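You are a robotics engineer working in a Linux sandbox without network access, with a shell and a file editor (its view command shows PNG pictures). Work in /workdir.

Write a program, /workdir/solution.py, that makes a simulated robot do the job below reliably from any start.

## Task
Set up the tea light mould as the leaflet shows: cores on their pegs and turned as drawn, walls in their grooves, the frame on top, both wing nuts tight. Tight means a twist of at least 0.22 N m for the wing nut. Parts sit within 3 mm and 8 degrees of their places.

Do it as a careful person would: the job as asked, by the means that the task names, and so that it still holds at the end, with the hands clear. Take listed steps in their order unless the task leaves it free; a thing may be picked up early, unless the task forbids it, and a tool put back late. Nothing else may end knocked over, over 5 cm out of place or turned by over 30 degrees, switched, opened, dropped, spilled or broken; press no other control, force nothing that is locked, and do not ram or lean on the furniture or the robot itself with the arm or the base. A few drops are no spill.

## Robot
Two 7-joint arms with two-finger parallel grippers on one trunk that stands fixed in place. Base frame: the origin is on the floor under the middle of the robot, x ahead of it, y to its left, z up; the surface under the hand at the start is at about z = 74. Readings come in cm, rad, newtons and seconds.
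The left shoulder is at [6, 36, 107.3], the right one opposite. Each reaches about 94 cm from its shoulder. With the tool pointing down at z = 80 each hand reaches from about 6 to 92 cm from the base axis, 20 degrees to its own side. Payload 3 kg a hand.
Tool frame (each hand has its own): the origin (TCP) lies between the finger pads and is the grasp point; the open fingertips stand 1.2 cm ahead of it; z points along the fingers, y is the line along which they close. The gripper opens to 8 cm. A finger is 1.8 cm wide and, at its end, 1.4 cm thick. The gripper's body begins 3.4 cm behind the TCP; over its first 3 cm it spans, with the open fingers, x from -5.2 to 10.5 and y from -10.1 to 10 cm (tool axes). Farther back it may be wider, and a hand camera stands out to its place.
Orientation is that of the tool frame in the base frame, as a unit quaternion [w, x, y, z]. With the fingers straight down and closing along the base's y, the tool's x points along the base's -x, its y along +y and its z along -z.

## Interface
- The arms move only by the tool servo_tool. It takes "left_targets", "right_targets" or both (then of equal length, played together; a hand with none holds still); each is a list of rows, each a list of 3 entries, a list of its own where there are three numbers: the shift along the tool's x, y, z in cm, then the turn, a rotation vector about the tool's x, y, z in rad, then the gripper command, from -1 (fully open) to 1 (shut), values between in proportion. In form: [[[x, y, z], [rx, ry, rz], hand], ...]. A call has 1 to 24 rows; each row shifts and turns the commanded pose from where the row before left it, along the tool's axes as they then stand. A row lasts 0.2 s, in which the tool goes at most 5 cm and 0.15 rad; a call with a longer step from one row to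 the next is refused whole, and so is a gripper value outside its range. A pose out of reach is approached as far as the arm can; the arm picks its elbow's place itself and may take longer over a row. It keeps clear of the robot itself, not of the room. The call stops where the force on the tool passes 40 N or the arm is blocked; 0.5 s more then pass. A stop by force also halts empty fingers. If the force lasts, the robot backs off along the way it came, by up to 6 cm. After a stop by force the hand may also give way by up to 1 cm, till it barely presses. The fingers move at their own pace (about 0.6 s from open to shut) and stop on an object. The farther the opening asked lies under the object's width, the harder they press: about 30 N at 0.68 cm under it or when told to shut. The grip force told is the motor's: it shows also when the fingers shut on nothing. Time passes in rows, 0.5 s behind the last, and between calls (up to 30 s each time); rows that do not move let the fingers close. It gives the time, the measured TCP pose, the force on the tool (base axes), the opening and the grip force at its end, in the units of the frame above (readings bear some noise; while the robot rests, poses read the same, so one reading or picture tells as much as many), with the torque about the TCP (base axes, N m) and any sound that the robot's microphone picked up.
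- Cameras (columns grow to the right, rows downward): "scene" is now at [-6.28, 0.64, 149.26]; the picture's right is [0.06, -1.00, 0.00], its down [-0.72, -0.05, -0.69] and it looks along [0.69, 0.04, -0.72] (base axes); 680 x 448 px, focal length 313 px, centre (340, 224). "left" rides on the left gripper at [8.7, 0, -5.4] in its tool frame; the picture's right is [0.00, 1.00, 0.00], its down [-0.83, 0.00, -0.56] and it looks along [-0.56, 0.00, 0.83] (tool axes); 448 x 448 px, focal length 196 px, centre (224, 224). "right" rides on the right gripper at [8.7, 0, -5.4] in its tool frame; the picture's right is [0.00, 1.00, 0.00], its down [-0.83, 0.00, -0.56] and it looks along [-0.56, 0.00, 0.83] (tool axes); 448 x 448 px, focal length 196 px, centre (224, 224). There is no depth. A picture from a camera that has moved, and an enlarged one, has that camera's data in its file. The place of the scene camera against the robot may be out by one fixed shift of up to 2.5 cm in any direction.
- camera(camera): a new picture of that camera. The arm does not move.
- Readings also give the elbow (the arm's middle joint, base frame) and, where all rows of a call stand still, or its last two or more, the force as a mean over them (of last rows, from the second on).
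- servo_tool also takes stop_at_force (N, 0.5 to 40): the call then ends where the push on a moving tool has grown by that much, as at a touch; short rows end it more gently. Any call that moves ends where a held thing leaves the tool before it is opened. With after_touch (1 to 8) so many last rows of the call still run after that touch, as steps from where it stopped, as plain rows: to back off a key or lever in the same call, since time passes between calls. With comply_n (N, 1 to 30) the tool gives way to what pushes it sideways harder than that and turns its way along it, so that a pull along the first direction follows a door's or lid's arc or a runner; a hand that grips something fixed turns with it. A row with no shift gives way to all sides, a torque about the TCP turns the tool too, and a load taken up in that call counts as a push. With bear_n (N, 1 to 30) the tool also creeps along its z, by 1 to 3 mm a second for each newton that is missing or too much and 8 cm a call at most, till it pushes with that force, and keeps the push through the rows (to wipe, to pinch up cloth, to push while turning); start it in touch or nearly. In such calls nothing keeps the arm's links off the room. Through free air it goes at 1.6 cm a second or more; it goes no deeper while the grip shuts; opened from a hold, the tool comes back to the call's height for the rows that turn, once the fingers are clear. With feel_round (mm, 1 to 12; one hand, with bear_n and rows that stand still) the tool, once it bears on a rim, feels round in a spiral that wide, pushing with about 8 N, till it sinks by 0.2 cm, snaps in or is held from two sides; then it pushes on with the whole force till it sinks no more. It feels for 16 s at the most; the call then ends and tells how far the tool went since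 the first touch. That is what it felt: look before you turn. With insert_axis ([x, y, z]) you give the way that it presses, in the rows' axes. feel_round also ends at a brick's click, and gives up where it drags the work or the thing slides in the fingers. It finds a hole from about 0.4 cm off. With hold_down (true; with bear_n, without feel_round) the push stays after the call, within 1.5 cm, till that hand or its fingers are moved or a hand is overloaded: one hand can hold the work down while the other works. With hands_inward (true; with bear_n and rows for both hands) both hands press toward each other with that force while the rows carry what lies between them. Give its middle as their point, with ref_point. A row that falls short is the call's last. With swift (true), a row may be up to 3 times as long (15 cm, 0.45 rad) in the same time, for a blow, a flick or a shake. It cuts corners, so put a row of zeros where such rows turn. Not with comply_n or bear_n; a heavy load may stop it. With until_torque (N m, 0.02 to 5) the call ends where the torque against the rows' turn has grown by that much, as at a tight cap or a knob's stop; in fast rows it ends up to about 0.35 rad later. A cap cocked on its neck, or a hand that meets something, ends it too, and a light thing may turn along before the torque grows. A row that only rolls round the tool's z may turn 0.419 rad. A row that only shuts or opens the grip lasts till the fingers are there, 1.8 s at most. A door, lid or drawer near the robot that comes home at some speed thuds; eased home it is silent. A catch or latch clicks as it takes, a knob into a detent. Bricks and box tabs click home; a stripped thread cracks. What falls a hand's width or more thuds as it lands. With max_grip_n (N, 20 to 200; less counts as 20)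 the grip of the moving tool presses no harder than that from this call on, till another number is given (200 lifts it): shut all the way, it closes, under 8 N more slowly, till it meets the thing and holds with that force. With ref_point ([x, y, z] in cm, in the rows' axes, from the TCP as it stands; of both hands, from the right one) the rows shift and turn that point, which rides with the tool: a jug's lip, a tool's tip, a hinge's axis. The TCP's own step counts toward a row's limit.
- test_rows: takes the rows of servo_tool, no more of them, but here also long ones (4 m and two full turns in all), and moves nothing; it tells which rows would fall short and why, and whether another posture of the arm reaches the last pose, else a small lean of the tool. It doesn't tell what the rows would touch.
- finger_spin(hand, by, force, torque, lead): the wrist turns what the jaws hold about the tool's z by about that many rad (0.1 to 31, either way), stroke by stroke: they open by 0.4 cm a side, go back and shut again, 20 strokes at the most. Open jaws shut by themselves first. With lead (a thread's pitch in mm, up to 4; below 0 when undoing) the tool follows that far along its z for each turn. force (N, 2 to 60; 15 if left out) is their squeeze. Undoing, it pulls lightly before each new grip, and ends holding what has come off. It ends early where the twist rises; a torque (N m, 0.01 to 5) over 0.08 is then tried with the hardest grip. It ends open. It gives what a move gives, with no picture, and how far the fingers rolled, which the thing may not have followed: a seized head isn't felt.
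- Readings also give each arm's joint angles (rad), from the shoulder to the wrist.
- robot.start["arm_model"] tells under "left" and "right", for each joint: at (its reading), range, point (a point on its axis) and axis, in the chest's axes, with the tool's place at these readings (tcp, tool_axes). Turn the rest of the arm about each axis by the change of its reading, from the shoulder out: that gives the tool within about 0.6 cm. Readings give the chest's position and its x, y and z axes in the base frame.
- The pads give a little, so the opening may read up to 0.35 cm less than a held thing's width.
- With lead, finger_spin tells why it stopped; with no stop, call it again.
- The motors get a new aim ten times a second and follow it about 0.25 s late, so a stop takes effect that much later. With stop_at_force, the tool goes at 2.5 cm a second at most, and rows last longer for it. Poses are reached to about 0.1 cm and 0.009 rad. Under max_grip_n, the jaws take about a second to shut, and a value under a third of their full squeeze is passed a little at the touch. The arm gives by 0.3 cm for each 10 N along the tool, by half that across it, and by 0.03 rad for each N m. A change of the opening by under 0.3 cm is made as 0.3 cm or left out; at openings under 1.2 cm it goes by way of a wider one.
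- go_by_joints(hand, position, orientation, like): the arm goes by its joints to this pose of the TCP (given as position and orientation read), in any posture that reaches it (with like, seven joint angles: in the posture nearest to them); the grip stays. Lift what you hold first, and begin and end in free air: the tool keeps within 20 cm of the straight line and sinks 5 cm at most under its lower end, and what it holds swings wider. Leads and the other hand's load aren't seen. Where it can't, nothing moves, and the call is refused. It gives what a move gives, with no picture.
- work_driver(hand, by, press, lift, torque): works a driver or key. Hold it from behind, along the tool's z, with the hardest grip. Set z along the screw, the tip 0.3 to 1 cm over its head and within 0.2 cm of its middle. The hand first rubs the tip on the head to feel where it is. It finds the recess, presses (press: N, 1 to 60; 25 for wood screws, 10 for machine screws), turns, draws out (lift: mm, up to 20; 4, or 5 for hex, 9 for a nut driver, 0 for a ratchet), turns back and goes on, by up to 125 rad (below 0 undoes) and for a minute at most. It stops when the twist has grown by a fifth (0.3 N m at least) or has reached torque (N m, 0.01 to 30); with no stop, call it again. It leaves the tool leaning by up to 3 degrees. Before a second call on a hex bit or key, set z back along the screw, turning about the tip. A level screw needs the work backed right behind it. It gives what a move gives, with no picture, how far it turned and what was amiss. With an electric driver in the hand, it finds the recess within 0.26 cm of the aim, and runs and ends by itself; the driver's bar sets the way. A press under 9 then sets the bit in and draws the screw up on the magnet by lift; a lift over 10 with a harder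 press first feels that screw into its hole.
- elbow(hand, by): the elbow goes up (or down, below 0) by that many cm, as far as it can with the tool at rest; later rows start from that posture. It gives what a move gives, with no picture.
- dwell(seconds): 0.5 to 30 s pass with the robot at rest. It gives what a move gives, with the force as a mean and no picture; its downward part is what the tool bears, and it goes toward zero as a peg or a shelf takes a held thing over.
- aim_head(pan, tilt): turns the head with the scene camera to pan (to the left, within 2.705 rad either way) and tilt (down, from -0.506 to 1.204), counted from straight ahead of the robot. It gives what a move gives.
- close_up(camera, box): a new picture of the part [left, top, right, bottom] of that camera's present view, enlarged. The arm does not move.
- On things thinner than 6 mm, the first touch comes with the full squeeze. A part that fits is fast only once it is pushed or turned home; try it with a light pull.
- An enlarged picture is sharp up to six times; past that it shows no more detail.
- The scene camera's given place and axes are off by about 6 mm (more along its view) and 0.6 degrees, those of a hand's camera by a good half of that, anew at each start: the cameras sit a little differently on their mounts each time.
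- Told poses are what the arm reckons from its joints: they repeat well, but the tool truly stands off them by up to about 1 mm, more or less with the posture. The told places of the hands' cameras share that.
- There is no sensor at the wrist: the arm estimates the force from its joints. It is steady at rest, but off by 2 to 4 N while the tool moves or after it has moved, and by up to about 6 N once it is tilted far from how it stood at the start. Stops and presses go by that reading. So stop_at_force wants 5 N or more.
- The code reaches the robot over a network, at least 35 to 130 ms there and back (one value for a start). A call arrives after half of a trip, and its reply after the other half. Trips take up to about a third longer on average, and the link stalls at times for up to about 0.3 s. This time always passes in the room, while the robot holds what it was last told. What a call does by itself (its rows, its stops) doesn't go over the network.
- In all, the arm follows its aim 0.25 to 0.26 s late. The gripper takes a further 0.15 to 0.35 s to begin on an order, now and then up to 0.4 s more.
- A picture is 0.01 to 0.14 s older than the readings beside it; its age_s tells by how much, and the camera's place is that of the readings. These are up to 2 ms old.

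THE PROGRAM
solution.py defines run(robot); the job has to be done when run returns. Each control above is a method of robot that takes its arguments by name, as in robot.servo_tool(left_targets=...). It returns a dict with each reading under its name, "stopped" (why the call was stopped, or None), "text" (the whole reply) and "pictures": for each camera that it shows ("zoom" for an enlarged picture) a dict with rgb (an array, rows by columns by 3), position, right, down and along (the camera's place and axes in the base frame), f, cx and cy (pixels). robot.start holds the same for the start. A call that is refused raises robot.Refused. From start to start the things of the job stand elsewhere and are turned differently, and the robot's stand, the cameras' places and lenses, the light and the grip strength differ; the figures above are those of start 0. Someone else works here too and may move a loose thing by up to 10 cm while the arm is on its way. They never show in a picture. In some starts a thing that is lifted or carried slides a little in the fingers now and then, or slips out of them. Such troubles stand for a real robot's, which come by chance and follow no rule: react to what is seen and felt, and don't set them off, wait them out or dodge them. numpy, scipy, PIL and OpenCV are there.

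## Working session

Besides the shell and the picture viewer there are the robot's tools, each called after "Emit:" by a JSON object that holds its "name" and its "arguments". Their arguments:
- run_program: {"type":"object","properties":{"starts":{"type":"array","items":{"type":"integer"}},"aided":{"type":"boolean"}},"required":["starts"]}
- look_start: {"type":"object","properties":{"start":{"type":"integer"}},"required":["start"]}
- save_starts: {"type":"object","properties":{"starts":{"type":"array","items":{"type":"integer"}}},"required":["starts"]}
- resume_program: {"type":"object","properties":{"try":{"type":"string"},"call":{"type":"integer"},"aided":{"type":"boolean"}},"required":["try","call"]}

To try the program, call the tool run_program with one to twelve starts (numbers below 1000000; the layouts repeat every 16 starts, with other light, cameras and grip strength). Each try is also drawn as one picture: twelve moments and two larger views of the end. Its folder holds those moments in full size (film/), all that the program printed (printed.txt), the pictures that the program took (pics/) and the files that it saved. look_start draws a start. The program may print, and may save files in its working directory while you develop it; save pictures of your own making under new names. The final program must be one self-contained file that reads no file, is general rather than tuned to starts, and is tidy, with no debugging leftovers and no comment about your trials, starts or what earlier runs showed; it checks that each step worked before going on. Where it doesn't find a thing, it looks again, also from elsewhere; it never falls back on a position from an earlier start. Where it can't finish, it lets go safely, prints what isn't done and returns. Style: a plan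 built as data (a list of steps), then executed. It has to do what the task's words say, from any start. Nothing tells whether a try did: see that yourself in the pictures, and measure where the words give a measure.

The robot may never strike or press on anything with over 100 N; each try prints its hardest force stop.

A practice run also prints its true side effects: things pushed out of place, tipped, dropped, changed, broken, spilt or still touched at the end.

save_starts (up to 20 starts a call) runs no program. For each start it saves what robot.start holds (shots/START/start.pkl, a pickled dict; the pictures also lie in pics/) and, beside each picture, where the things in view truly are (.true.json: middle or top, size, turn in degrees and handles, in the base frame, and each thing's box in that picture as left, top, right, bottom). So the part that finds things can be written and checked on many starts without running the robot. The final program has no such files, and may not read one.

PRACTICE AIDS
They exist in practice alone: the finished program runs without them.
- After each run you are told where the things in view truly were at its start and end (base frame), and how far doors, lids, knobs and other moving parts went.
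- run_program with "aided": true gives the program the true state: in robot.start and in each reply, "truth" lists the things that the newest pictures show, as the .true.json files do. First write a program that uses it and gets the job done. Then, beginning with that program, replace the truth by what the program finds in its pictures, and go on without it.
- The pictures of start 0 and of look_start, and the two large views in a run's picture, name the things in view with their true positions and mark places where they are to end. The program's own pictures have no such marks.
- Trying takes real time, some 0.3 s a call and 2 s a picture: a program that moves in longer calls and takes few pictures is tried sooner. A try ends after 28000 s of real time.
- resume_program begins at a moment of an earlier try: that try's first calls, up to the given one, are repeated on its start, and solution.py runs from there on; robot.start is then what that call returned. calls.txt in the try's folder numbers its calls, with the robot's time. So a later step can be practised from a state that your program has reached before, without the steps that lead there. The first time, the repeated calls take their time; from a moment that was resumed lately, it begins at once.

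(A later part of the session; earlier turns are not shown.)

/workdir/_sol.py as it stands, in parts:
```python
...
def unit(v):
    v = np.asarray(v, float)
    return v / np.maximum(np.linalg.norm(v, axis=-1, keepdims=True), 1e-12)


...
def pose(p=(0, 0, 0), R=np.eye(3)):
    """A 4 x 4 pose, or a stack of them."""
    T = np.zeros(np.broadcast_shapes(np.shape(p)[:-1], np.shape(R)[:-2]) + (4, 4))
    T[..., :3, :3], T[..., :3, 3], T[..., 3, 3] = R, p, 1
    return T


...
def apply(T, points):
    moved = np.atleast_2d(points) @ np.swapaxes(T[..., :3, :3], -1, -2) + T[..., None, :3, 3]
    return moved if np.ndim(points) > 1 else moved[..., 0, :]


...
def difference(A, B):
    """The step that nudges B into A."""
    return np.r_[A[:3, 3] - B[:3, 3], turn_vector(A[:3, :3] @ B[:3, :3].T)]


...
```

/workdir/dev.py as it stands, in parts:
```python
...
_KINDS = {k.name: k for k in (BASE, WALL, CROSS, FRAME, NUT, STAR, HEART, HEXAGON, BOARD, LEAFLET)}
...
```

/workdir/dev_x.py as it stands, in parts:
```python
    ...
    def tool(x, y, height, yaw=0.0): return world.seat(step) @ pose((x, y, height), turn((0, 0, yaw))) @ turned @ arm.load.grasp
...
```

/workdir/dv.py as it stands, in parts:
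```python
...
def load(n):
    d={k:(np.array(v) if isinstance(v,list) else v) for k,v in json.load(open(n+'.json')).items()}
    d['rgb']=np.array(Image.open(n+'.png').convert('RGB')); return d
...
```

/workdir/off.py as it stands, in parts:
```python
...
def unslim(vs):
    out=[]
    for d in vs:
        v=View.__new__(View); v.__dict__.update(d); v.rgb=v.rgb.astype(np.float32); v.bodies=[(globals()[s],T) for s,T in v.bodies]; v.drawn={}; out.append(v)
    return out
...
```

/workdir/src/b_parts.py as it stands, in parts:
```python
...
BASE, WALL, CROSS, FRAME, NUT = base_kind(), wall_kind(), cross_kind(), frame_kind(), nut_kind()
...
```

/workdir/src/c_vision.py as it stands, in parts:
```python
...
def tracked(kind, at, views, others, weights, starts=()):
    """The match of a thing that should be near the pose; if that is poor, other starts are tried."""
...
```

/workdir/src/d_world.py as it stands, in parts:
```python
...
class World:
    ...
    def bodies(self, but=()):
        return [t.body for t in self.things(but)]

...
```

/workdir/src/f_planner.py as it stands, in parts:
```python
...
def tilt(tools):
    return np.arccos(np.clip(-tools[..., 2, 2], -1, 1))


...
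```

```bash
cd /workdir && cat src/g_job.py
```

```text
# ---------------------------------------------------------------- the work

STOCK = [(STAR, 1), (HEART, 1), (HEXAGON, 1), (CROSS, 4), (FRAME, 1), (WALL, 2), (NUT, 2)]
SEEN = 0.45
WING_GAP = 5.2


class Job:
    """The robot's skills for this job, and what it knows of the room."""

    def __init__(self, robot):
        readings = dict(robot.start)
        self.robot, self.world = robot, World()
        self.arms = [Arm(robot, side, readings) for side in ("left", "right")]
        self.planner = Planner(self.world, self.arms)
        self.fitted, self.scene, self.surveys, self.doubt = {}, None, 0, 0.0
        self.stock_taken = self.tight = self.base_lost = self.stale = self.unchecked = False

    # ------------------------------------------------------------ going about

    def park(self, arm):
        rest = self.planner.parking(arm)
        if apart(arm.aim, rest)[0] > 2:
            self.cross(arm, rest)

    def cross(self, arm, goal):
        """Goes to the goal, or above it; where no way leads straight there, by way of an easy pose."""
        planner = self.planner
        self.lift(arm)
        for easy in (shifted(arm.aim, 8 * Z), planner.parking(arm), None):
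            arm.straighten()
            way = planner.route(arm, goal)
            if way is not None:
                arm.go(*way)
                return arm.straighten()
            if easy is not None:
                arm.go(*planner.route(arm, easy) or [])
        raise Trouble(f"no clear way for the {arm.side} arm")

    def lift(self, arm):
        above = self.planner.raised(arm, arm.aim)
        if apart(above, arm.aim)[0] > 0.1:
            arm.go(above, step=2.0 if arm.load else 4.5)

    def travel(self, arm, goal):
        self.park(self.planner.other(arm))
        self.cross(arm, goal)

    def let_go(self, arm):
        """Opens the fingers a little and draws them up and away."""
        width, arm.load = max(arm.gap, arm.load.width if arm.load else 0), None
        arm.set_gap(width + RELEASE_SLACK)
        arm.go(shifted(arm.aim, 2.5 * way_out(arm.aim)), step=1.0)
        self.lift(arm)

    # ------------------------------------------------------------ finding things

    def find_board(self):
        for arm in self.arms:
            arm.go(pose((44, 36 * arm.sign, 110), DOWN))
        pan, down = self.robot.start["head pan, tilt"]
        for more_pan, more_down in ((0, 0), (0.4, 0), (-0.4, 0), (0, 0.3), (0, -0.3)):
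            if more_pan or more_down:
                self.robot.aim_head(pan=pan + more_pan, tilt=down + more_down)
            picture = self.robot.camera(camera="scene")["pictures"]["scene"]
            scene = View(picture, colour_cast(picture))
            if self.world.find_board([scene]):
                return scene
        raise Trouble("the work board is not in sight")

    def overview(self):
        """Wide views of the whole board by each arm, from other places each time."""
        ahead, aside, heading = [(-2, 0, 0), (5, 5, 0.5), (-9, -5, -0.5)][self.surveys % 3]
        self.surveys += 1
        views = {}
        for arm in self.arms:
            R, views[arm] = headed(heading * arm.sign, 0.35), []
            arm.opening = FULL_GAP
            for y in (10 + aside, 32 + aside):
                eye = self.world.board.middle * (1, 1, 0) + (ahead, arm.sign * y, 112)
                eye[1] = max(eye[1], self.world.wall_y + 22)
                tools = pose(eye - R @ CAMERA[:3, 3] - np.outer(np.arange(0, 21, 2), X), R)
                q, reached = arm.solve(tools)
                self.travel(arm, tools[np.argmax(reached & (q[:, 3] > 1.1))])
                views[arm].append(arm.view())
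        return views

    def find_base(self, views):
        world = self.world
        known = world.base, world.placed, world.loose
        world.base, world.placed, world.loose = None, [], []
        found = world.scan(BASE, 1, views, margin=0)
        world.base, world.placed, world.loose = known
        if not found:
            raise Trouble("the mould's base is not in sight")
        world.base = world.base or found[0]
        world.move_base(best_variant(BASE, found[0].pose, views, (), world.base.pose).pose)
        self.base_lost = False

    def find_parts(self, views):
        """Lists the loose parts anew; one that is missing stays on the list till a closer look."""
        world = self.world
        before, world.loose = world.loose, []
        for kind, count in STOCK:
            count -= sum(t.kind is kind for t in world.placed)
            old = [t for t in before if t.kind is kind]
            found = world.scan(kind, count, views, 12 if self.surveys < 4 else 25, old) if count else []
            world.loose += (found + [t for t in old if t not in found and world.vacant(kind, t.pose, found)])[:count]

    def calibrate(self, arm, sure):
        """Finds how the hand's camera sits on its mount, from the base seen from all sides."""
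        base, views = self.world.base, []
        for tool in self.planner.viewpoints(arm, base, 5)[1]:
            self.travel(arm, tool)
            views += [arm.view(apply(base.pose, x * X), 10) for x in (-6.5, 6.5)]
        others, mount, at = self.world.bodies([base]), arm.mount, base.pose
        _calviews(arm, views)
        if not sure:
            at = fit(BASE.plain, at, views, ON_BOARD, (1.2, 0.8, 0.5), others)
            at = best_variant(BASE, at, views, others, base.pose).pose
        prior = self.world.laid(BASE, at)
        for _ in range(3):
            at, mount = fit(BASE.solid, at, views, ON_BOARD, (0.6, 0.4, 0.25, 0.17, 0.12, 0.08), others, prior, mount)
        if Match(BASE, at, views, others).edges < 0.65:
            raise Lost(base)
        base.pose, arm.mount = at, mount

    def take_stock(self):
        """Finds the room's things, and again once the cameras are known better."""
        world = self.world
        self.scene = self.scene or self.find_board()
        views = self.overview()
        wide = sum(views.values(), [])
        world.find_board(wide)
        world.find_side_wall(views[self.arms[1]])
        self.find_base(wide)
        world.find_leaflet(wide + [self.scene])
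        self.find_parts(wide)
        for sure, arm in enumerate(sorted(self.arms, key=lambda a: self.planner.viewpoints(a, world.base, 5)[0])):
            self.calibrate(arm, sure)
            for view in views[arm]:
                view.pose = view.told @ arm.mount
        world.find_board(wide)
        world.find_leaflet(wide + [self.scene])
        world.loose = []
        self.find_parts(wide)
        self.stock_taken, self.stale = True, False

    def survey(self):
        views = sum(self.overview().values(), [])
        if self.base_lost:
            self.find_base(views)
            self.unchecked = True
        self.find_parts(views)
        self.stale = False

    def views_of(self, thing, count, radius, arms=None):
        choices = [(arm, *self.planner.viewpoints(arm, thing, count)) for arm in arms or self.arms]
        arm, _, tools = min(choices, key=lambda c: c[1] + 1.5 * (c[0].aim[2, 3] > 105))
        if not tools:
            raise Trouble(f"no camera gets near the {thing.kind.name}")
        arm.opening, views = FULL_GAP, []
        for tool in tools:
            self.travel(arm, tool)
            views.append(arm.view(thing.middle, radius))
        return views

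    def close_views(self, thing):
        return self.views_of(thing, 2, thing.kind.solid.radius + 2.5)

    def examine(self, thing):
        """Finds a loose thing's exact pose from two sides."""
        world, kind = self.world, thing.kind
        for _ in range(2):
            match = world.locate(thing, self.close_views(thing))
            if match.score < 0.7 * SEEN:
                break
            moved = np.linalg.norm(apply(match.pose, kind.pivot) - thing.middle)
            if mismatch(kind, match.pose, thing.pose, kind.fits) > 0.8:
                thing.forget_socket()
            thing.pose = match.pose
            if match.score > SEEN and moved < 2:
                return
        world.loose.remove(thing)
        world.not_found.append(thing)
        raise Lost(thing)

    def track_base(self, views):
        world, base = self.world, self.world.base
        steps = itertools.product((0, 0.5, -0.5, 1, -1, 1.5, -1.5), (0, 0.6, -0.6), [0], [0], [0], [0])
        match = tracked(BASE, base.pose, views, world.bodies([base]), ON_BOARD, strayed(base.pose, base.pose, steps))
        if match.score < SEEN:
            raise Lost(base)
        world.move_base(match.pose)

    def inspect(self):
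        """Looks over the parts that were fitted last; one that is out of place counts as loose again."""
        world = self.world
        views = self.views_of(world.base, 2, 15)
        self.track_base(views)
        kinds = max(self.fitted, key=PLAN.index).touches if self.fitted else ()
        for step, thing in list(self.fitted.items()):
            if step.kind in kinds and not (self.confirm(step, views) or self.confirm(step, self.close_views(thing))):
                self.unfit(step)
                raise Lost(thing, "is not in its place")
        self.unchecked = False
        if self.tight and max(self.fitted[step].pose[2, 3] for step in NUTS) > BOARD_TOP + FRAME_TOP + 0.25:
            self.tight = False
            raise Trouble("a wing nut is not down on the frame")

    def confirm(self, step, views):
        """Whether the views show a fitted part in its place."""
        thing = self.fitted[step]
        match = self.world.locate_fitted(step, thing, views)
        if match.edges > SEEN:
            thing.pose = match.pose
        return match.edges > SEEN and step.accepts(self.world, match.pose)

    def fit(self, step, thing):
        self.world.loose.remove(thing)
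        self.world.placed.append(thing)
        self.fitted[step], self.unchecked = thing, True

    def unfit(self, step):
        thing = self.fitted.pop(step)
        self.world.placed.remove(thing)
        self.world.loose.append(thing)
        self.tight = False
        return thing

    # ------------------------------------------------------------ handling

    def pick(self, thing, move):
        arm, kind = move.arm, thing.kind
        arm.opening = min(move.width + PICK_SLACK, FULL_GAP)
        tool = thing.pose @ move.grasp
        self.travel(arm, shifted(tool, 4 * way_out(tool)))
        views, others = [arm.view(thing.middle, kind.solid.radius + 1.5)], self.world.bodies([thing])
        match = tracked(kind, thing.pose, views, others, spread(0.1, 0.01, 0.003, 0.03))
        if match.score > 0.7 * SEEN and mismatch(kind, match.pose, thing.pose) < 0.5:
            thing.pose = match.pose
        elif self.doubt < 4:
            raise Lost(thing)
        tool = thing.pose @ move.grasp
        low = min(self.world.headroom(apply(T, FINGER.corners)).min() for T in finger_poses(tool, arm.opening))
        tool = shifted(tool, -low * Z * (low < 0.15))
        arm.go(shifted(tool, 3.5 * way_out(tool)), stop_at_force=12)
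        if arm.follow([tool], step=0.5, stop_at_force=7) and apart(arm.tool, tool)[0] > 0.3:
            raise Trouble(f"the fingers met something above the {kind.name}")
        arm.shut()
        if not -0.45 < arm.gap - move.width < 0.3:
            self.let_go(arm)
            raise Lost(thing, "was not between the fingers as meant")
        arm.load = Load(thing, move.grasp, arm.gap)
        arm.go(shifted(arm.aim, 1.5 * way_out(arm.aim)), step=0.75)
        self.lift(arm)

    def gauge(self, arm, views):
        """Measures how the held thing sits in the fingers, between which it may slide and swing."""
        thing, R = arm.load.thing, np.kron(np.eye(2), arm.tool[:3, :3])
        weights = R @ np.diag(1 / np.array([0.2, 0.04, 0.2, 0.01, 0.08, 0.015]) ** 2) @ R.T
        tip = 0.6 / thing.kind.solid.radius
        steps = itertools.product((0, 0.35, -0.35), [0], (0, 0.35, 0.7), [0], (0, tip, -tip), [0])
        match = tracked(thing.kind, thing.pose, views, (), weights, strayed(thing.pose, arm.tool, steps))
        if match.edges < SEEN:
            raise Trouble(f"the {thing.kind.name} sits askew in the fingers")
        thing.pose, arm.load.grasp = match.pose, inverse(match.pose) @ arm.tool

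    def load_view(self, arm):
        thing = arm.load.thing
        return arm.view(thing.middle, min(thing.kind.solid.radius + 1, 11))

    def read_socket(self, arm):
        """Shows a core's underside to the other hand's camera, to see how its square socket is turned."""
        planner, viewer, load = self.planner, self.planner.other(arm), arm.load
        for show, look in planner.showings(arm):
            self.travel(arm, show)
            viewer.opening = FULL_GAP
            self.cross(viewer, look)
            views, core = [viewer.view(load.thing.middle, 3.2)], load.thing
            starts = shifted(core.pose, CHANCE.normal(size=(16, 3)) * 0.3)
            at = tracked(core.kind, core.pose, views, arm.bodies, spread(0.3, 0.3, 0.05, 0.05), starts).pose
            match = best_variant(core.kind, at, views, arm.bodies, at)
            self.park(viewer)
            if match.marks > 0.5:
                load.grasp, core.socket_seen = inverse(match.pose) @ at @ load.grasp, True
                core.pose = arm.tool @ inverse(load.grasp)
                return
        raise Trouble(f"the socket of the {load.thing.kind.name} cannot be made out")

    def set_down(self, arm, at):
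        """Lowers the held thing till it stands at the pose, or touches before."""
        thing = arm.load.thing
        self.travel(arm, shifted(at @ arm.load.grasp, 1.5 * Z))
        with contextlib.suppress(Trouble):
            self.gauge(arm, [self.load_view(arm)])
        tool = at @ arm.load.grasp
        if not arm.follow([shifted(tool, 1.2 * Z)], step=1.5, stop_at_force=10):
            arm.follow([shifted(tool, -0.2 * Z)], step=0.15, stop_at_force=5)
        self.let_go(arm)
        thing.pose = self.world.laid(thing.kind, at)

    def sight(self, arm, step):
        """Measures the held part and its seat in the same pictures."""
        world, base, thing = self.world, self.world.base, arm.load.thing
        views = [self.load_view(arm), arm.view(world.seat(step)[:3, 3], 13)]
        self.gauge(arm, views[:1])
        self.track_base(views)
        for wall in [t for t in world.placed if t.kind is WALL and thing.kind is CROSS]:
            wall.pose = refined(WALL, wall.pose, views, world.bodies([wall]), spread(0.05, 0.01, 0.01, 0.005), 0.17).pose

    def insert(self, arm, step, at):
        """Lowers the held part into its seat; where it catches, it feels or tries for the way in."""
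        world, kind, mouth = self.world, step.kind, step.entry
        short = (at - world.seat(step))[2] @ np.r_[kind.pivot, 1]
        turned = inverse(world.seat(step)) @ shifted(at, -short * Z)
        bottom = short if short > 0.1 else -0.3

        def tool(x, y, height, lean=0.0, pitch=0.0):
            return world.seat(step) @ pose((x, y, height), turn((lean, pitch, 0))) @ turned @ arm.load.grasp

        def left():
            return (arm.tool - tool(0, 0, 0))[2, 3]

        self.travel(arm, tool(0, 0, mouth + 1.6))
        self.sight(arm, step)
        arm.go(tool(0, 0, mouth + 1.6), step=1.5, stop_at_force=12)
        for x, y in step.trials:
            arm.go(tool(0, 0, mouth + 0.8), step=0.5, stop_at_force=8)
            self.sight(arm, step)
            way = [tool(*row) for row in np.add(step.way_in, (x, y, mouth, 0, 0))]
            arm.go(way[0], step=0.5)
            if not arm.follow(way[1:], step=0.1, stop_at_force=step.touch):
                arm.follow([tool(x, y, bottom)], step=0.25, stop_at_force=8)
            note("insert", x, y, "left %.2f" % left(), arm.readings[arm.side + "_force"])
            for options in step.presses:
                if left() > max(step.slides, short + 0.22):
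                    arm.press(10, **options)
                    note("feel", options, (arm.tool - tool(0, 0, 0))[:3, 3], arm.readings[arm.side + "_force"], arm.readings["time"])
            if left() < max(step.slides, short + 0.22):
                return
            arm.go(shifted(arm.aim, max(0.2, mouth + 0.8 - left()) * Z), step=0.5)
        raise Trouble(f"the {kind.name} does not go into its place")

    def shift(self, thing, step, aside=False):
        """Takes a loose part and puts it into its seat or, failing that, down at a better place."""
        planner = self.planner
        move = planner.next_move(thing, step, planner.offers(thing, self.doubt), aside)
        if move.arm is None:
            raise Trouble(f"the {thing.kind.name} cannot be taken as it lies")
        arm = move.arm
        self.pick(thing, move)
        self.gauge(arm, [self.load_view(arm)])
        if not thing.socket_seen and not aside:
            self.read_socket(arm)
        move = planner.next_move(thing, step, arm.holding(), aside)
        if move.arm is None:
            raise Trouble(f"there is no place for the {thing.kind.name}")
        if move.home:
            self.insert(arm, step, move.to)
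            self.fit(step, thing)
            self.let_go(arm)
            thing.pose = shifted(move.to, (self.world.seat(step) - move.to)[:3] @ np.r_[thing.kind.pivot, 1])
        else:
            self.set_down(arm, move.to)

    # ------------------------------------------------------------ the nuts

    def straddle(self, arm, step):
        """Lowers open jaws round a nut on its stud, so that its wings point out between them."""
        world, nut = self.world, self.fitted[step]

        def tools(headings):
            return pose(apply(world.base.pose, np.r_[step.place[:2, 3], FRAME_TOP + 1.5]), headed(headings))

        headings = np.arange(24) * np.pi / 12
        q, reached = arm.solve(tools(headings))
        heading = headings[np.argmax(arm.slack(q)[:, 6] * reached)]
        arm.opening = WING_GAP
        self.cross(arm, shifted(tools(heading), 3.5 * Z))
        views = [arm.view(nut.middle, radius) for radius in (4, 13)]
        self.track_base(views)
        match = world.locate_fitted(step, nut, views[:1])
        if match.edges < SEEN:
            raise Lost(nut)
        nut.pose = match.pose
        arm.go(shifted(tools(heading), 3 * Z), tools(heading), step=0.5, stop_at_force=8)
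        wings = (inverse(arm.aim) @ nut.pose)[:3, 0]
        arm.roll((np.arctan2(wings[1], wings[0]) + np.pi / 2) % np.pi - np.pi / 2)

    def regrip(self, arm, nut):
        """Takes a nut by its hub, half a turn farther back if the wrist allows."""
        if arm.opening < WING_GAP:
            arm.set_gap(WING_GAP)
        if arm.roll_room()[0] > np.pi and arm.roll(-np.pi)[0] > 0.3 - np.pi:
            raise Trouble(f"the {arm.side} hand cannot turn back")
        arm.shut()
        if not 1.15 < arm.gap < 1.75:
            raise Lost(nut, "is not between the fingers by its hub")

    def tighten(self, step):
        """With a hand on each nut, one turns while the other keeps the mould from turning along.

        The higher nut is turned first, so that the frame comes down level.
        """
        seats = sorted(step.seats, key=lambda s: -self.world.seat(s)[1, 3])
        nuts = {arm: self.fitted[seat] for arm, seat in zip(self.arms, seats)}
        self.park(self.arms[1])
        for arm, seat in zip(self.arms, seats):
            self.straddle(arm, seat)
            self.regrip(arm, nuts[arm])
        heights = np.array([nut.pose[2, 3] - BOARD_TOP - FRAME_TOP for nut in nuts.values()])
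        heights = dict(zip(nuts, heights if np.ptp(heights) > 0.2 else [heights.mean()] * 2))
        firm = set()
        for _ in range(80):
            arm = max((a for a in self.arms if a not in firm), key=heights.get)
            came, stopped = arm.roll(min(np.pi, arm.roll_room()[1]), 0.4 if heights[arm] > 0.2 else 0.14,
                                     until_torque=step.torque)
            note("stroke", arm.side, "h%.2f came %.2f" % (heights[arm], came), stopped, arm.readings[arm.side + "_ft_torque"], [a.readings[a.side + "_force"] for a in self.arms])
            heights[arm] -= PITCH * came / (2 * np.pi)
            nuts[arm].pose = pose(nuts[arm].pose[:3, 3], arm.tool[:3, :3] @ DOWN)
            if came > 0.9:
                firm.clear()
            if stopped and "torque" not in stopped:
                raise Trouble(f"the {arm.side} hand was stopped at its nut: {stopped}")
            if stopped:
                firm.add(arm)
                heights[arm] = -1.0
            if len(firm) == 2:
                self.tight = self.unchecked = True
                return
            self.regrip(arm, nuts[arm])
        raise Trouble("the wing nuts do not get tight")

    # ------------------------------------------------------------ keeping order

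    def step_for(self, thing):
        return next(s for s in PLAN if s.kind is thing.kind and s not in self.fitted)

    def hemmed_in(self, thing):
        """Whether the parts that go in before it would leave the hand no room at a loose part."""
        world, planner = self.world, self.planner
        earlier = PLAN[:PLAN.index(self.step_for(thing))]
        come = [Thing(s.kind, world.seat(s)) for s in earlier if s not in self.fitted]
        if not come or world.on_mould(thing) > 9:
            return False
        later = least_cost(planner.offers(thing, gone=world.loose, come=come))
        return world.on_mould(thing) < 0.2 or later > max(10, least_cost(planner.offers(thing)) + 5)

    def in_the_way(self, thing):
        """The loose neighbour that keeps the hand from a part, if there is one."""
        planner = self.planner
        near = sorted(self.world.loose, key=lambda t: np.linalg.norm(t.skin - thing.middle, axis=1).min())
        near = [t for t in near if t is not thing]
        if least_cost(planner.offers(thing)) == np.inf:
            for count in range(1, min(4, len(near) + 1)):
                if least_cost(planner.offers(thing, gone=near[:count])) < np.inf:
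                    return near[count - 1]
        return None

    def effort(self, thing):
        """A cost for choosing this one among like parts; one that lies on the mould comes first."""
        cost = min(least_cost(self.planner.offers(thing)), 30) + 8 * thing.kind.upset(thing.pose[:3, :3])
        off = self.world.on_mould(thing)
        return cost + 0.05 * off - 50 * (off < 0.2) + self.doubt * CHANCE.random()

    def clear_away(self, thing):
        self.examine(thing)
        thing = self.in_the_way(thing) or thing
        self.shift(thing, self.step_for(thing), aside=True)

    def bring(self, step):
        """Makes the next move towards having a step's part in its place."""
        world = self.world
        things = [t for t in world.loose if t.kind is step.kind]
        if not things:
            raise Trouble(f"no {step.kind.name} is in sight")
        thing = min(things, key=self.effort)
        if world.on_mould(thing) < 0:
            self.examine(thing)
            if step.accepts(world, thing.pose):
                return self.fit(step, thing)
        later = [s for s in PLAN[PLAN.index(step):] if s in self.fitted and s.kind is not step.kind]
        if later:
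            return self.clear_away(self.unfit(later[-1]))
        blocker = next((t for t in world.loose if t is not thing and self.hemmed_in(t)), None)
        if blocker is None:
            self.examine(thing)
            blocker = self.in_the_way(thing)
        return self.shift(thing, step) if blocker is None else self.clear_away(blocker)

    def free_hands(self):
        """Puts down what a hand holds, and lifts both hands clear."""
        for arm in self.arms:
            if arm.load:
                thing = arm.load.thing
                move = self.planner.next_move(thing, self.step_for(thing), arm.holding(), aside=True)
                if move.arm is None:
                    raise Trouble(f"there is no place for the {thing.kind.name}")
                self.set_down(arm, move.to)
            elif arm.opening < arm.gap - 0.3:
                self.let_go(arm)
            elif self.scene:
                self.lift(arm)

    def catch_up(self):
        """Brings the hands and the knowledge of the room into order before the next move."""
        self.free_hands()
        if not self.stock_taken:
            self.take_stock()
        if self.stale:
            self.survey()
        if self.unchecked:
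            self.inspect()

    def suspect(self, trouble):
        """After a trouble everything is looked at anew, and later choices vary more."""
        self.doubt += 2
        self.stale, self.unchecked = True, bool(self.fitted)
        thing = getattr(trouble, "thing", None)
        if thing in self.world.loose:
            thing.forget_socket()
            if thing.middle[2] > BOARD_TOP + 3 and self.world.on_mould(thing) > 0:
                thing.pose = self.world.laid(thing.kind, thing.pose)
        self.base_lost |= thing is not None and thing is self.world.base

    def withdraw(self):
        """Ends with empty hands clear of the work; what has no place is lowered where it is."""
        for arm in self.arms:
            with contextlib.suppress(Trouble, self.robot.Refused):
                self.free_hands()
            with contextlib.suppress(Trouble, self.robot.Refused):
                if arm.load:
                    arm.follow([shifted(arm.aim, -40 * Z)], step=1.0, stop_at_force=6)
                    self.let_go(arm)
                if self.scene:
                    self.park(arm)
```

```bash
cd /workdir && cat src/y_plan.py; cat dev.py dev_run.py
```

```text
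# ---------------------------------------------------------------- the plan


class Fit:
    """A part goes down into its place on the base; entry is how deep it is guided on that way.

    way_in holds (x, y, height over the entry, turn about x, turn about y), and trials the offsets at
    which that way is tried; touch is the force that ends it, and presses are tried after that.
    From the height slides the part finds home alone; shortfalls are the heights to let it go at.
    """

    most_tilt, most_offset, best_width = 0.85, np.inf, FULL_GAP
    way_in = [(0, 0, 0.4, 0, 0), (0, 0, -0.4, 0, 0)]
    trials = [(0, 0), *circle(0.15, 5)]
    touch, presses = 6, [{}, {"feel_round": 3}]
    slides, shortfalls = 0.4, (0, 0.15, 0.3)

    def __init__(self, words, kind, place, entry, heading=0.0):
        self.words, self.kind, self.entry = words, kind, entry
        self.place = pose(place, turn(heading * Z))
        self.turns, self.touches = kind.fits, [kind]

    def accepts(self, world, at):
        """Whether a part at the pose sits in this place, turned as drawn."""
        turns = self.kind.fits if len(self.kind.variants) <= 2 else self.kind.alike
        return mismatch(self.kind, at, world.base.pose @ self.place, turns) < 0.35

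    def done(self, job):
        return self in job.fitted

    def advance(self, job):
        job.bring(self)


class Stand(Fit):
    """A long wall dips one end into its groove, draws it to the groove's end and lowers the other."""

    way_in = [(0.4, 0, 0.8, 0, -0.04), (0.4, 0, 0.15, 0, -0.04), (-0.22, 0, 0.15, 0, -0.04), (-0.22, 0, -0.3, 0, 0)]
    trials = [(0, 0), (0, 0.1), (0, -0.1), (-0.2, 0), (0, 0.2), (0, -0.2)]
    touch, presses = 10, []
    slides, shortfalls = 0.22, (0,)

    def __init__(self, words, y):
        super().__init__(words, WALL, (0, y, 1.1), entry=0.5, heading=np.pi * (y > 0))


class Slide(Fit):
    """A cross wall enters its grooves one corner after the other, since the long walls tip easily."""

    best_width = 2.0
    way_in = [(0, 0.16, 0.8, 0.13, 0), (0, 0.16, 0, 0.13, 0), (0, -0.16, 0, 0.13, 0), (0, -0.16, -0.45, 0, 0),
              (0, 0, -0.5, 0, 0)]
    trials = [(0, 0), (0.1, 0), (-0.1, 0), (0, 0.2), (0, -0.2), (0.2, 0), (-0.2, 0)]
    presses = []
    slides, shortfalls = 2.6, (1.2, 1.6, 2.0)

    def __init__(self, words, x):
        super().__init__(words, CROSS, (x, 0, BASE_TOP), entry=4.0)
        self.touches = [CROSS, WALL]


class Cover(Fit):
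    """The frame goes over both studs."""

    presses = [{"feel_round": 4}]
    slides, shortfalls = 1.3, (0, 0.5, 1.0)

    def __init__(self, words):
        super().__init__(words, FRAME, (0, 0, 5.6), entry=2.4)


class Screw(Fit):
    """A nut goes onto its stud, held on its axis at any heading."""

    most_tilt, most_offset = 0.12, 0.25
    presses = [{"feel_round": 3}]
    slides, shortfalls = 0.22, (0,)

    def __init__(self, words, x):
        super().__init__(words, NUT, (x, 0, 7.3), entry=0.7)
        self.turns = pose(R=turn(np.outer(np.arange(12) * np.pi / 6, Z)))

    def accepts(self, world, at):
        off = at[:3, 3] - world.seat(self)[:3, 3]
        return np.linalg.norm(off[:2]) < 0.25 and off[2] < 0.35 and at[2, 2] > 0.98


class Tighten:
    """The nuts of the given steps are screwed down; the torque leaves a margin for its rough reading."""

    kind = None

    def __init__(self, words, seats, torque):
        self.words, self.seats, self.torque = words, seats, torque

    def done(self, job):
        return job.tight

    def advance(self, job):
        job.tighten(self)


NUTS = [Screw("first wing nut on its stud", -STUD_X), Screw("second wing nut on its stud", STUD_X)]
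PLAN = [
    Fit("star core on its peg", STAR, (-6, 0, BASE_TOP), entry=1.0),
    Fit("heart core on its peg", HEART, (0, 0, BASE_TOP), entry=1.0),
    Fit("hexagon core on its peg", HEXAGON, (6, 0, BASE_TOP), entry=1.0),
    Stand("back wall in its groove", 3.1),
    Stand("front wall in its groove", -3.1),
    Slide("second cross wall in its grooves", -3),
    Slide("third cross wall in its grooves", 3),
    Slide("first cross wall in its grooves", -9),
    Slide("fourth cross wall in its grooves", 9),
    Cover("frame on top"),
    *NUTS,
    Tighten("both wing nuts tight", NUTS, torque=0.7),
]
MOST_MOVES, MOST_DOUBT = 110, 24


def run(robot):
    job, most_fitted = Job(robot), 0
    for _ in range(MOST_MOVES):
        try:
            job.catch_up()
            step = next((s for s in PLAN if not s.done(job)), None)
            if step is None:
                break
            if len(job.fitted) > most_fitted:
                most_fitted, job.doubt = len(job.fitted), 0.0
            step.advance(job)
        except (Trouble, robot.Refused) as trouble:
            print(f"Trouble: {trouble}.")
            job.suspect(trouble)
            if job.doubt > MOST_DOUBT:
                break
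    job.withdraw()
    undone = [step.words for step in PLAN if not step.done(job)]
    print("Not done: " + "; ".join(undone) + "." if undone else "The mould is set up.")
import time as _time, pickle as _pickle, traceback as _tb
from PIL import Image as _Image
np.set_printoptions(precision=2, suppress=True, linewidth=200)
_T0 = _time.time(); _N = [0]; _JOB = []
_LOG = open('log.txt', 'w')
def note(*a): print('%4.0f' % (_time.time() - _T0), *a, flush=True, file=_LOG)
def _overlay(name, kind, at, views, others):
    ims = []
    for v in views[:4]:
        im = v.rgb.astype(np.uint8).copy()
        e = Edges(v, kind.solid, at, 0.1, others); uv = v.project(e.p)[0]
        for (a, b), s in zip(uv, e.support): cv2.circle(im, (int(a * 16), int(b * 16)), 14, (0, 255, 0) if s > .5 else (255, 0, 0), -1, cv2.LINE_AA, 4)
        ims.append(cv2.resize(im, (448, 448)))
    _N[0] += 1; f = 'o%03d_%s_%s.jpg' % (_N[0], name, kind.name.split()[0]); _Image.fromarray(np.hstack(ims)).save(f, quality=88); return f
def _slim(views):
    import copy
    out = []
    for v in views:
        v = copy.copy(v); v.blurs = {}; v.rgb = v.rgb.astype(np.uint8); v.shade = v.shade.astype(np.uint8); v.bodies = [('FINGER' if s is FINGER else 'PALM_FRONT', T) for s, T in v.bodies]; out.append(v.__dict__)
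    return out
def _wstate(W):
    d = lambda t: t and (t.kind.name, t.pose, t.socket_seen)
    return dict(board=d(W.board), leaflet=d(W.leaflet), base=d(W.base), wall_y=W.wall_y, loose=[d(t) for t in W.loose], placed=[d(t) for t in W.placed])
def _keep(f, **k):
    _pickle.dump(dict(k, world=_wstate(_JOB[-1].world)), open(f[:-4] + '.pkl', 'wb'))
_tracked = tracked
def tracked(kind, at, views, others, weights, *k):
    m = _tracked(kind, at, views, others, weights, *k)
    f = _overlay('tr', kind, m.pose, views, others); d = difference(m.pose @ pose(kind.pivot), at @ pose(kind.pivot))
    _keep(f, kind=kind.name, at=at, views=_slim(views), weights=weights)
    note('   ', f[:-4], 'e%.2f c%.2f' % (m.edges, m.colour), d[:3], np.degrees(d[3:]).round(1)); return m
_locate = World.locate
def _loc(self, thing, views, **k):
    m = _locate(self, thing, views, **k); kind = thing.kind
    f = _overlay('loc', kind, m.pose, views, self.bodies([thing])); p = apply(m.pose, kind.pivot)
    _keep(f, kind=kind.name, at=thing.pose, views=_slim(views))
    note('   ', f[:-4], 'e%.2f c%.2f' % (m.edges, m.colour), p, 'moved', p - thing.middle, 'up', m.pose[2, :3], 'off level %.2f' % mismatch(kind, m.pose, self.laid(kind, m.pose))); return m
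World.locate = _loc
_nm = Planner.next_move
def _next(self, thing, step, offers, *a, **k):
    m = _nm(self, thing, step, offers, *a, **k)
    if m.arm: note('  move', thing.kind.name, m.arm.side, 'cost %.1f w%.2f tilt %.0f>%.0f' % (m.cost, m.width, np.degrees(tilt(thing.pose @ m.grasp)), np.degrees(tilt(m.to @ m.grasp))), 'home' if m.home else m.to[:3, 3], 'grasp', m.grasp[:3, 3])
    return m
Planner.next_move = _next
def _wrap(cls, name, after):
    f = getattr(cls, name)
    def g(self, *a, **k):
        r = f(self, *a, **k); after(self, r, *a); return r
    setattr(cls, name, g)
_wrap(Job, '__init__', lambda j, r, *a: _JOB.append(j))
_wrap(Job, 'calibrate', lambda j, r, arm, *a: note('mount', arm.side, difference(arm.mount, np.eye(4)) * [1, 1, 1, 57, 57, 57], 'base', j.world.base.pose[:3, 3], 'yaw %.2f' % np.degrees(np.arctan2(*j.world.base.pose[1::-1, 0]))))
_TRUTH = {}
def _fp(j, r, views):
    _N[0] += 1; _keep('o%03d_survey.jpg' % _N[0], kind='wing nut', at=None, views=_slim(views), truth=_TRUTH.get('all'))
_wrap(Job, 'find_parts', _fp)
_wrap(Job, 'find_parts', lambda j, r, *a: note('parts', ' '.join('%s(%.1f,%.1f)' % (t.kind.name[:4], *t.middle[:2]) for t in j.world.loose)))
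_wrap(Arm, 'shut', lambda a, r: note('  gap %.2f' % a.gap, a.readings[a.side + '_grasp_force'], a.readings[a.side + '_force']))
_call = Arm.call
def _c(self, name, **k):
    q0 = self.joints; r = _call(self, name, **k)
    if name == 'go_by_joints' and (np.abs(q0 - self.joints).max() > 0.6 or np.abs(self.joints - k['like']).max() > 0.1): note('  gbj', self.side, q0, self.joints, np.array(k['like']))
    if r.get('truth'):
        _TRUTH['last'] = r['truth']
        if name == 'camera': _TRUTH['all'] = (_TRUTH.get('all', []) + [r['truth']])[-4:]
    if r.get('stopped') and 'as much as was asked' not in r['stopped']: note('  STOP', name, r['stopped'][:90], *([self.tool[:3, 3], self.joints, r[self.side + '_elbow'], r[self.side + '_force']] if 'sank' not in r['stopped'] else []))
    for line in r.get('text', '').splitlines():
        if any(w in line.lower() for w in ('sound', 'heard', 'thud', 'click', 'crack')): note('  SOUND', line[:120])
    return r
Arm.call = _c
_KINDS = {k.name: k for k in (BASE, WALL, CROSS, FRAME, NUT, STAR, HEART, HEXAGON, BOARD, LEAFLET)}
_CALLS = [0]
class _Counting:
    def __init__(s, r): s.__dict__['r'] = r; s.__dict__['start'] = r.start
    def __getattr__(s, n):
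        f = getattr(s.r, n)
        if not callable(f) or isinstance(f, type): return f
        def g(**k):
            _CALLS[0] += 1; return f(**k)
        return g
def _load_world(W, d):
    def t(x):
        th = Thing(_KINDS[x[0]], pose(x[1][:3, 3], Rotation.from_matrix(x[1][:3, :3]).as_matrix())); th.socket_seen = x[2]; return th
    W.board, W.leaflet, W.base, W.wall_y = t(d['board']), t(d['leaflet']), t(d['base']), d['wall_y']
    W.loose, W.placed = [t(x) for x in d['loose']], [t(x) for x in d['placed']]
def _checkpoint(job):
    W = job.world
    d = dict(world=_wstate(W), start={k: v for k, v in job.robot.start.items() if k != 'truth'}, readings={k: v for k, v in job.arms[0].readings.items() if k not in ('pictures', 'truth')}, calls=_CALLS[0], surveys=job.surveys,
             fitted={PLAN.index(s): W.placed.index(t) for s, t in job.fitted.items()},
             arms=[(a.mount, a.aim, a.opening, a.load and (W.loose.index(a.load.thing) if a.load.thing in W.loose else -1, a.load.grasp, a.load.width)) for a in job.arms])
    _pickle.dump(d, open('cp%d.pkl' % _CALLS[0], 'wb')); return _CALLS[0]
def _restore(robot, d):
    robot.__dict__['start'] = d['start']; job = globals().get('_Job', Job)(robot); job.stock_taken = job.scene = True; job.arms[0].readings.update(d['readings']); _load_world(job.world, d['world']); _CALLS[0] = d['calls']; job.surveys = d['surveys']
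    job.fitted = {PLAN[i]: job.world.placed[j] for i, j in d['fitted'].items()}
    for a, (m, aim, o, l) in zip(job.arms, d['arms']):
        a.mount, a.aim, a.opening = m, aim, o; a.load = l and Load(job.world.loose[l[0]], l[1], l[2])
    return job

def truth(*names): return [(t['name'][:5], t['centre'], t['yaw'], t['tilt'], t['foot_top_z'][0]) for t in _TRUTH.get('last', []) if any(n in t['name'] for n in names)]
def _calviews(arm, views): _keep('cal_%s_%d.jpg' % (arm.side, _CALLS[0]), kind='mould base', at=None, views=_slim(views), truth=_TRUTH.get('last'))
_run, _Job = run, Job
def _adv(cls):
    f = cls.advance
    def g(self, job):
        note('STEP', self.words, 'cp', _checkpoint(job)); return f(self, job)
    cls.advance = g
_adv(Fit); _adv(Tighten)
_wrap(Job, 'suspect', lambda j, r, t: note('TROUBLE', t, '@', ' '.join(f.name for f in _tb.extract_tb(t.__traceback__)[1:] if f.name not in 'g advance'), 'call', _CALLS[0]))
_lf = World.locate_fitted
def _lfit(self, step, thing, views):
    m = _lf(self, step, thing, views); ok = m.edges > SEEN and step.accepts(self, m.pose)
    d = difference(m.pose @ pose(step.kind.pivot), self.base.pose @ step.place @ pose(step.kind.pivot))
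    f = _overlay('fit', step.kind, m.pose, views, self.bodies([thing])) if not ok or m.edges < 0.55 else ''
    if f: _keep(f, kind=step.kind.name, at=thing.pose, views=_slim(views))
    note('  check', step.words[:14], 'e%.2f' % m.edges, d[:3], '%.2f' % mismatch(step.kind, m.pose, self.base.pose @ step.place), '' if ok else 'BAD', f); return m
World.locate_fitted = _lfit
def run(robot):
    global Job
    r = _Counting(robot)
    if 'CP' in globals(): Job = lambda robot: _restore(r, _pickle.loads(CP))
    try:
        if 'HOOK' in globals(): HOOK(r)
        _run(r)
        j = _JOB[-1]; note('END', len(j.fitted), j.tight, 'calls', _CALLS[0], 'sim', j.arms[0].readings['time'])
    except Exception:
        note('CRASH', _tb.format_exc()[-900:])
```

```bash
cd /workdir && sed -n 78,92p src/f_planner.py; cat summ.sh; cat dev_x.py; cat off.py; ls runs | tail -30
```

```text
        gaps = np.minimum(cKDTree(points).query(balls, distance_upper_bound=15)[0], self.world.headroom(balls))
        return (gaps - LINKS[:, 2]).min(-1)

    def ease(self, arm, tools, gaps, points, most_tilt=1.0):
        """A cost for the hand at each pose, infinite where it cannot stand."""
        cost = 2.5 * tilt(tools) + 4 * np.abs(tools[:, 2, 1])
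        cost += 0.08 * np.maximum(0, -arm.sign * tools[:, 1, 3])
        gaps = np.minimum(np.broadcast_to(gaps, len(tools)), FULL_GAP)
        k = np.flatnonzero((tilt(tools) < most_tilt) & (np.abs(tools[:, 2, 1]) < 0.65))
        for solid, poses, least, ample in [(FINGER, T, 0.08, 0.5) for T in finger_poses(tools, gaps)] + [
                (PALM, tools, 0.25, 1.5)]:
            room = self.room(solid, poses[k], points, ample)
            cost[k] += 2.5 * ((ample - room) / (ample - least)) ** 2
            k = k[room > least]
        result = np.full(len(tools), np.inf)
#!/bin/bash
for d in "$@"; do echo "== $d"; grep -E "TROUBLE|END|CRASH|Error|BAD|SOUND" $d/log.txt | cut -c1-190; done
_ins = Job.insert
def _grid(self, arm, step, at):
    world, kind, mouth = self.world, step.kind, step.entry
    short = (at - world.seat(step))[2] @ np.r_[kind.pivot, 1]
    turned = inverse(world.seat(step)) @ shifted(at, -short * Z)
    def tool(x, y, height, yaw=0.0): return world.seat(step) @ pose((x, y, height), turn((0, 0, yaw))) @ turned @ arm.load.grasp
    self.travel(arm, tool(0, 0, mouth + 1.6)); self.sight(arm, step); arm.go(tool(0, 0, mouth + 0.8), step=0.5); self.sight(arm, step)
    note('GRID', arm.side, 'tool x in seat', (inverse(world.seat(step)) @ arm.tool)[:3, 0])
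    def probe(x, y, yaw=0):
        arm.go(tool(x, y, mouth + 0.3, yaw), step=0.5); arm.follow([tool(x, y, mouth - 0.45, yaw)], step=0.08, stop_at_force=5)
        d = (arm.tool - tool(0, 0, 0))[2, 3]; arm.go(shifted(arm.aim, (mouth + 0.3 - d) * Z), step=0.5); return d
    for y in (0.16, 0.08, 0, -0.08, -0.16):
        note('GRID', y, np.array([probe(x, y) for x in (-0.16, -0.08, 0, 0.08, 0.16)]))
    note('GRID yaw', np.array([probe(0, 0, a) for a in (-0.1, -0.05, 0.05, 0.1)]))
    r = self.robot.test_rows(left_targets=[[[0, 0, -1], [0, 0, 0], 0]]); note('GRID', r)
    raise RuntimeError('stop')
Job.insert = _grid
import build, pickle, numpy as np, glob, json, sys, time, os
src=open('/workdir/_sol.py').read()
exec(src)
_d=open('/workdir/dev.py').read()
exec(_d[_d.index('_KINDS ='):])
from PIL import Image
np.set_printoptions(precision=2,suppress=True,linewidth=200)
def note(*a): print(*a)
class _R: pass
def job_at(f):
    d=pickle.load(open(f,'rb')); return _restore(_R(),d)
def unslim(vs):
    out=[]
    for d in vs:
        v=View.__new__(View); v.__dict__.update(d); v.rgb=v.rgb.astype(np.float32); v.bodies=[(globals()[s],T) for s,T in v.bodies]; v.drawn={}; out.append(v)
    return out
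def shot(f):
    d=pickle.load(open(f,'rb')); W=World(); _load_world(W,d['world']); return _KINDS[d['kind']],d['at'],unslim(d['views']),W
def overlay(kind,at,views,others=()):
    ims=[]
    for v in views:
        im=v.rgb.astype(np.uint8).copy(); e=Edges(v,kind.solid,at,0.1,others); uv=v.project(e.p)[0]
        for (a,b),s in zip(uv,e.support): cv2.circle(im,(int(a*16),int(b*16)),14,(0,255,0) if s>.5 else (255,0,0),-1,cv2.LINE_AA,4)
        ims.append(cv2.resize(im,(448,448)))
    return np.hstack(ims)
012_start3
013_start3
014_start5
017_start5
018_start5
019_start5
020_start5
021_start1
021_start4
022_start5
023_start1
023_start4
024_start4
025_start4
026_start4
027_start4
028_start4
029_start4
030_start0
030_start1
030_start11
030_start14
030_start2
030_start5
030_start6
030_start9
031_start0
031_start1
031_start14
031_start5
```

View /workdir/start0/pics/000_scene.png

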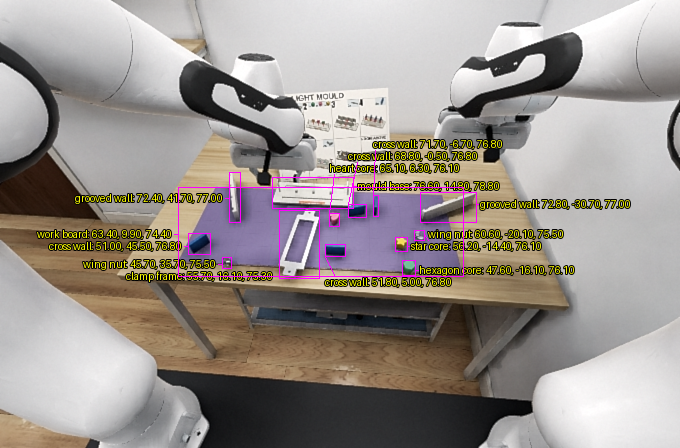

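```bash
cd /workdir && cat build.py && cat > t_bias.py <<'EOF'
from off import *
import collections
rows=collections.defaultdict(list)
for d in sorted(glob.glob('runs/03[01]_*')):
    last=None
    for f in sorted(glob.glob(d+'/o*_tr_*.pkl')):
        D=pickle.load(open(f,'rb')); w=D['weights']; k=_KINDS[D['kind']]
        if k is BASE: continue
        ev=np.sort(np.linalg.eigvalsh(w))
        isg=abs(ev[0]-25)<0.1
        if not isg: last=k; continue
        if last is not k: continue
        last=None
        views=unslim(D['views']); tool=views[0].bodies[0][1]
        m=tracked(k,D['at'],views,(),w)
        dd=difference(m.pose@pose(k.pivot),D['at']@pose(k.pivot))
        loc=dd[:3]@tool[:3,:3]; ray=unit(apply(m.pose,k.pivot)-views[0].eye)
        rows[k.name].append(np.r_[loc,dd[:3]@ray,np.degrees(dd[3:]@tool[:3,:3]),m.edges,np.degrees(tilt(tool))])
for k,v in rows.items():
    print(k); print(np.array(v)); print('median',np.median(v,0))
EOF
python3 t_bias.py
```

```text
import glob,sys
parts=[open(f).read().strip('\n') for f in sorted(glob.glob('/workdir/src/[a-y]_*.py'))]
src='\n\n\n'.join(parts)+'\n'
if __name__=='__main__':
    extra=''.join('\n\n'+open(a).read() for a in sys.argv[1:])
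    open('/workdir/solution.py','w').write(src+extra)
    compile(src+extra,'solution.py','exec'); print(len(src.splitlines()),'lines')
else:
    open('/workdir/_sol.py','w').write(src)Traceback (most recent call last):
  File "/workdir/t_bias.py", line 7, in <module>
    D=pickle.load(open(f,'rb')); w=D['weights']; k=_KINDS[D['kind']]
                                                   ^^^^^^
NameError: name '_KINDS' is not defined
```

```bash
cd /workdir && sed -i "s/^exec(_d\[_d.index('_KINDS ='):\])/exec(_d[_d.index('_KINDS = '):])/" off.py && head -5 off.py && grep -n "_KINDS" dev.py | head -3; sed -i 's/^from off import \*/exec(open("off.py").read())/' t_bias.py; time python3 t_bias.py
```

```text
import build, pickle, numpy as np, glob, json, sys, time, os
src=open('/workdir/_sol.py').read()
exec(src)
_d=open('/workdir/dev.py').read()
exec(_d[_d.index('_KINDS = '):])
70:_KINDS = {k.name: k for k in (BASE, WALL, CROSS, FRAME, NUT, STAR, HEART, HEXAGON, BOARD, LEAFLET)}
82:        th = Thing(_KINDS[x[0]], pose(x[1][:3, 3], Rotation.from_matrix(x[1][:3, :3]).as_matrix())); th.socket_seen = x[2]; return th
star core
[[-0.    0.08 -0.01 -0.01  0.05  0.87 -0.61  0.85  0.36]
 [ 0.01 -0.04  0.03  0.01 -0.16  0.05 -0.08  0.83  0.67]
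 [ 0.38  0.01 -0.15 -0.4   0.15  1.3  -1.66  0.82  0.99]
 [-0.07  0.02 -0.02  0.05  0.14 -0.18 -0.71  0.81  1.22]
 [ 0.24  0.08 -0.1  -0.26  0.09  1.31  0.08  0.85  0.23]
 [ 0.04 -0.14 -0.   -0.03  0.35 -0.06 -0.05  0.85  1.15]
 [ 0.2   0.06 -0.02 -0.19 -0.12  1.27 -0.37  0.85  0.16]
 [-0.    0.05 -0.11 -0.06 -0.41  1.03  1.28  0.83  0.  ]
 [-0.01  0.1   0.06  0.05  0.16  0.    0.59  0.86  1.17]]
median [ 0.01  0.05 -0.02 -0.03  0.09  0.87 -0.08  0.85  0.67]
real	0m4.274s
user	0m3.104s
sys	0m0.693s
```

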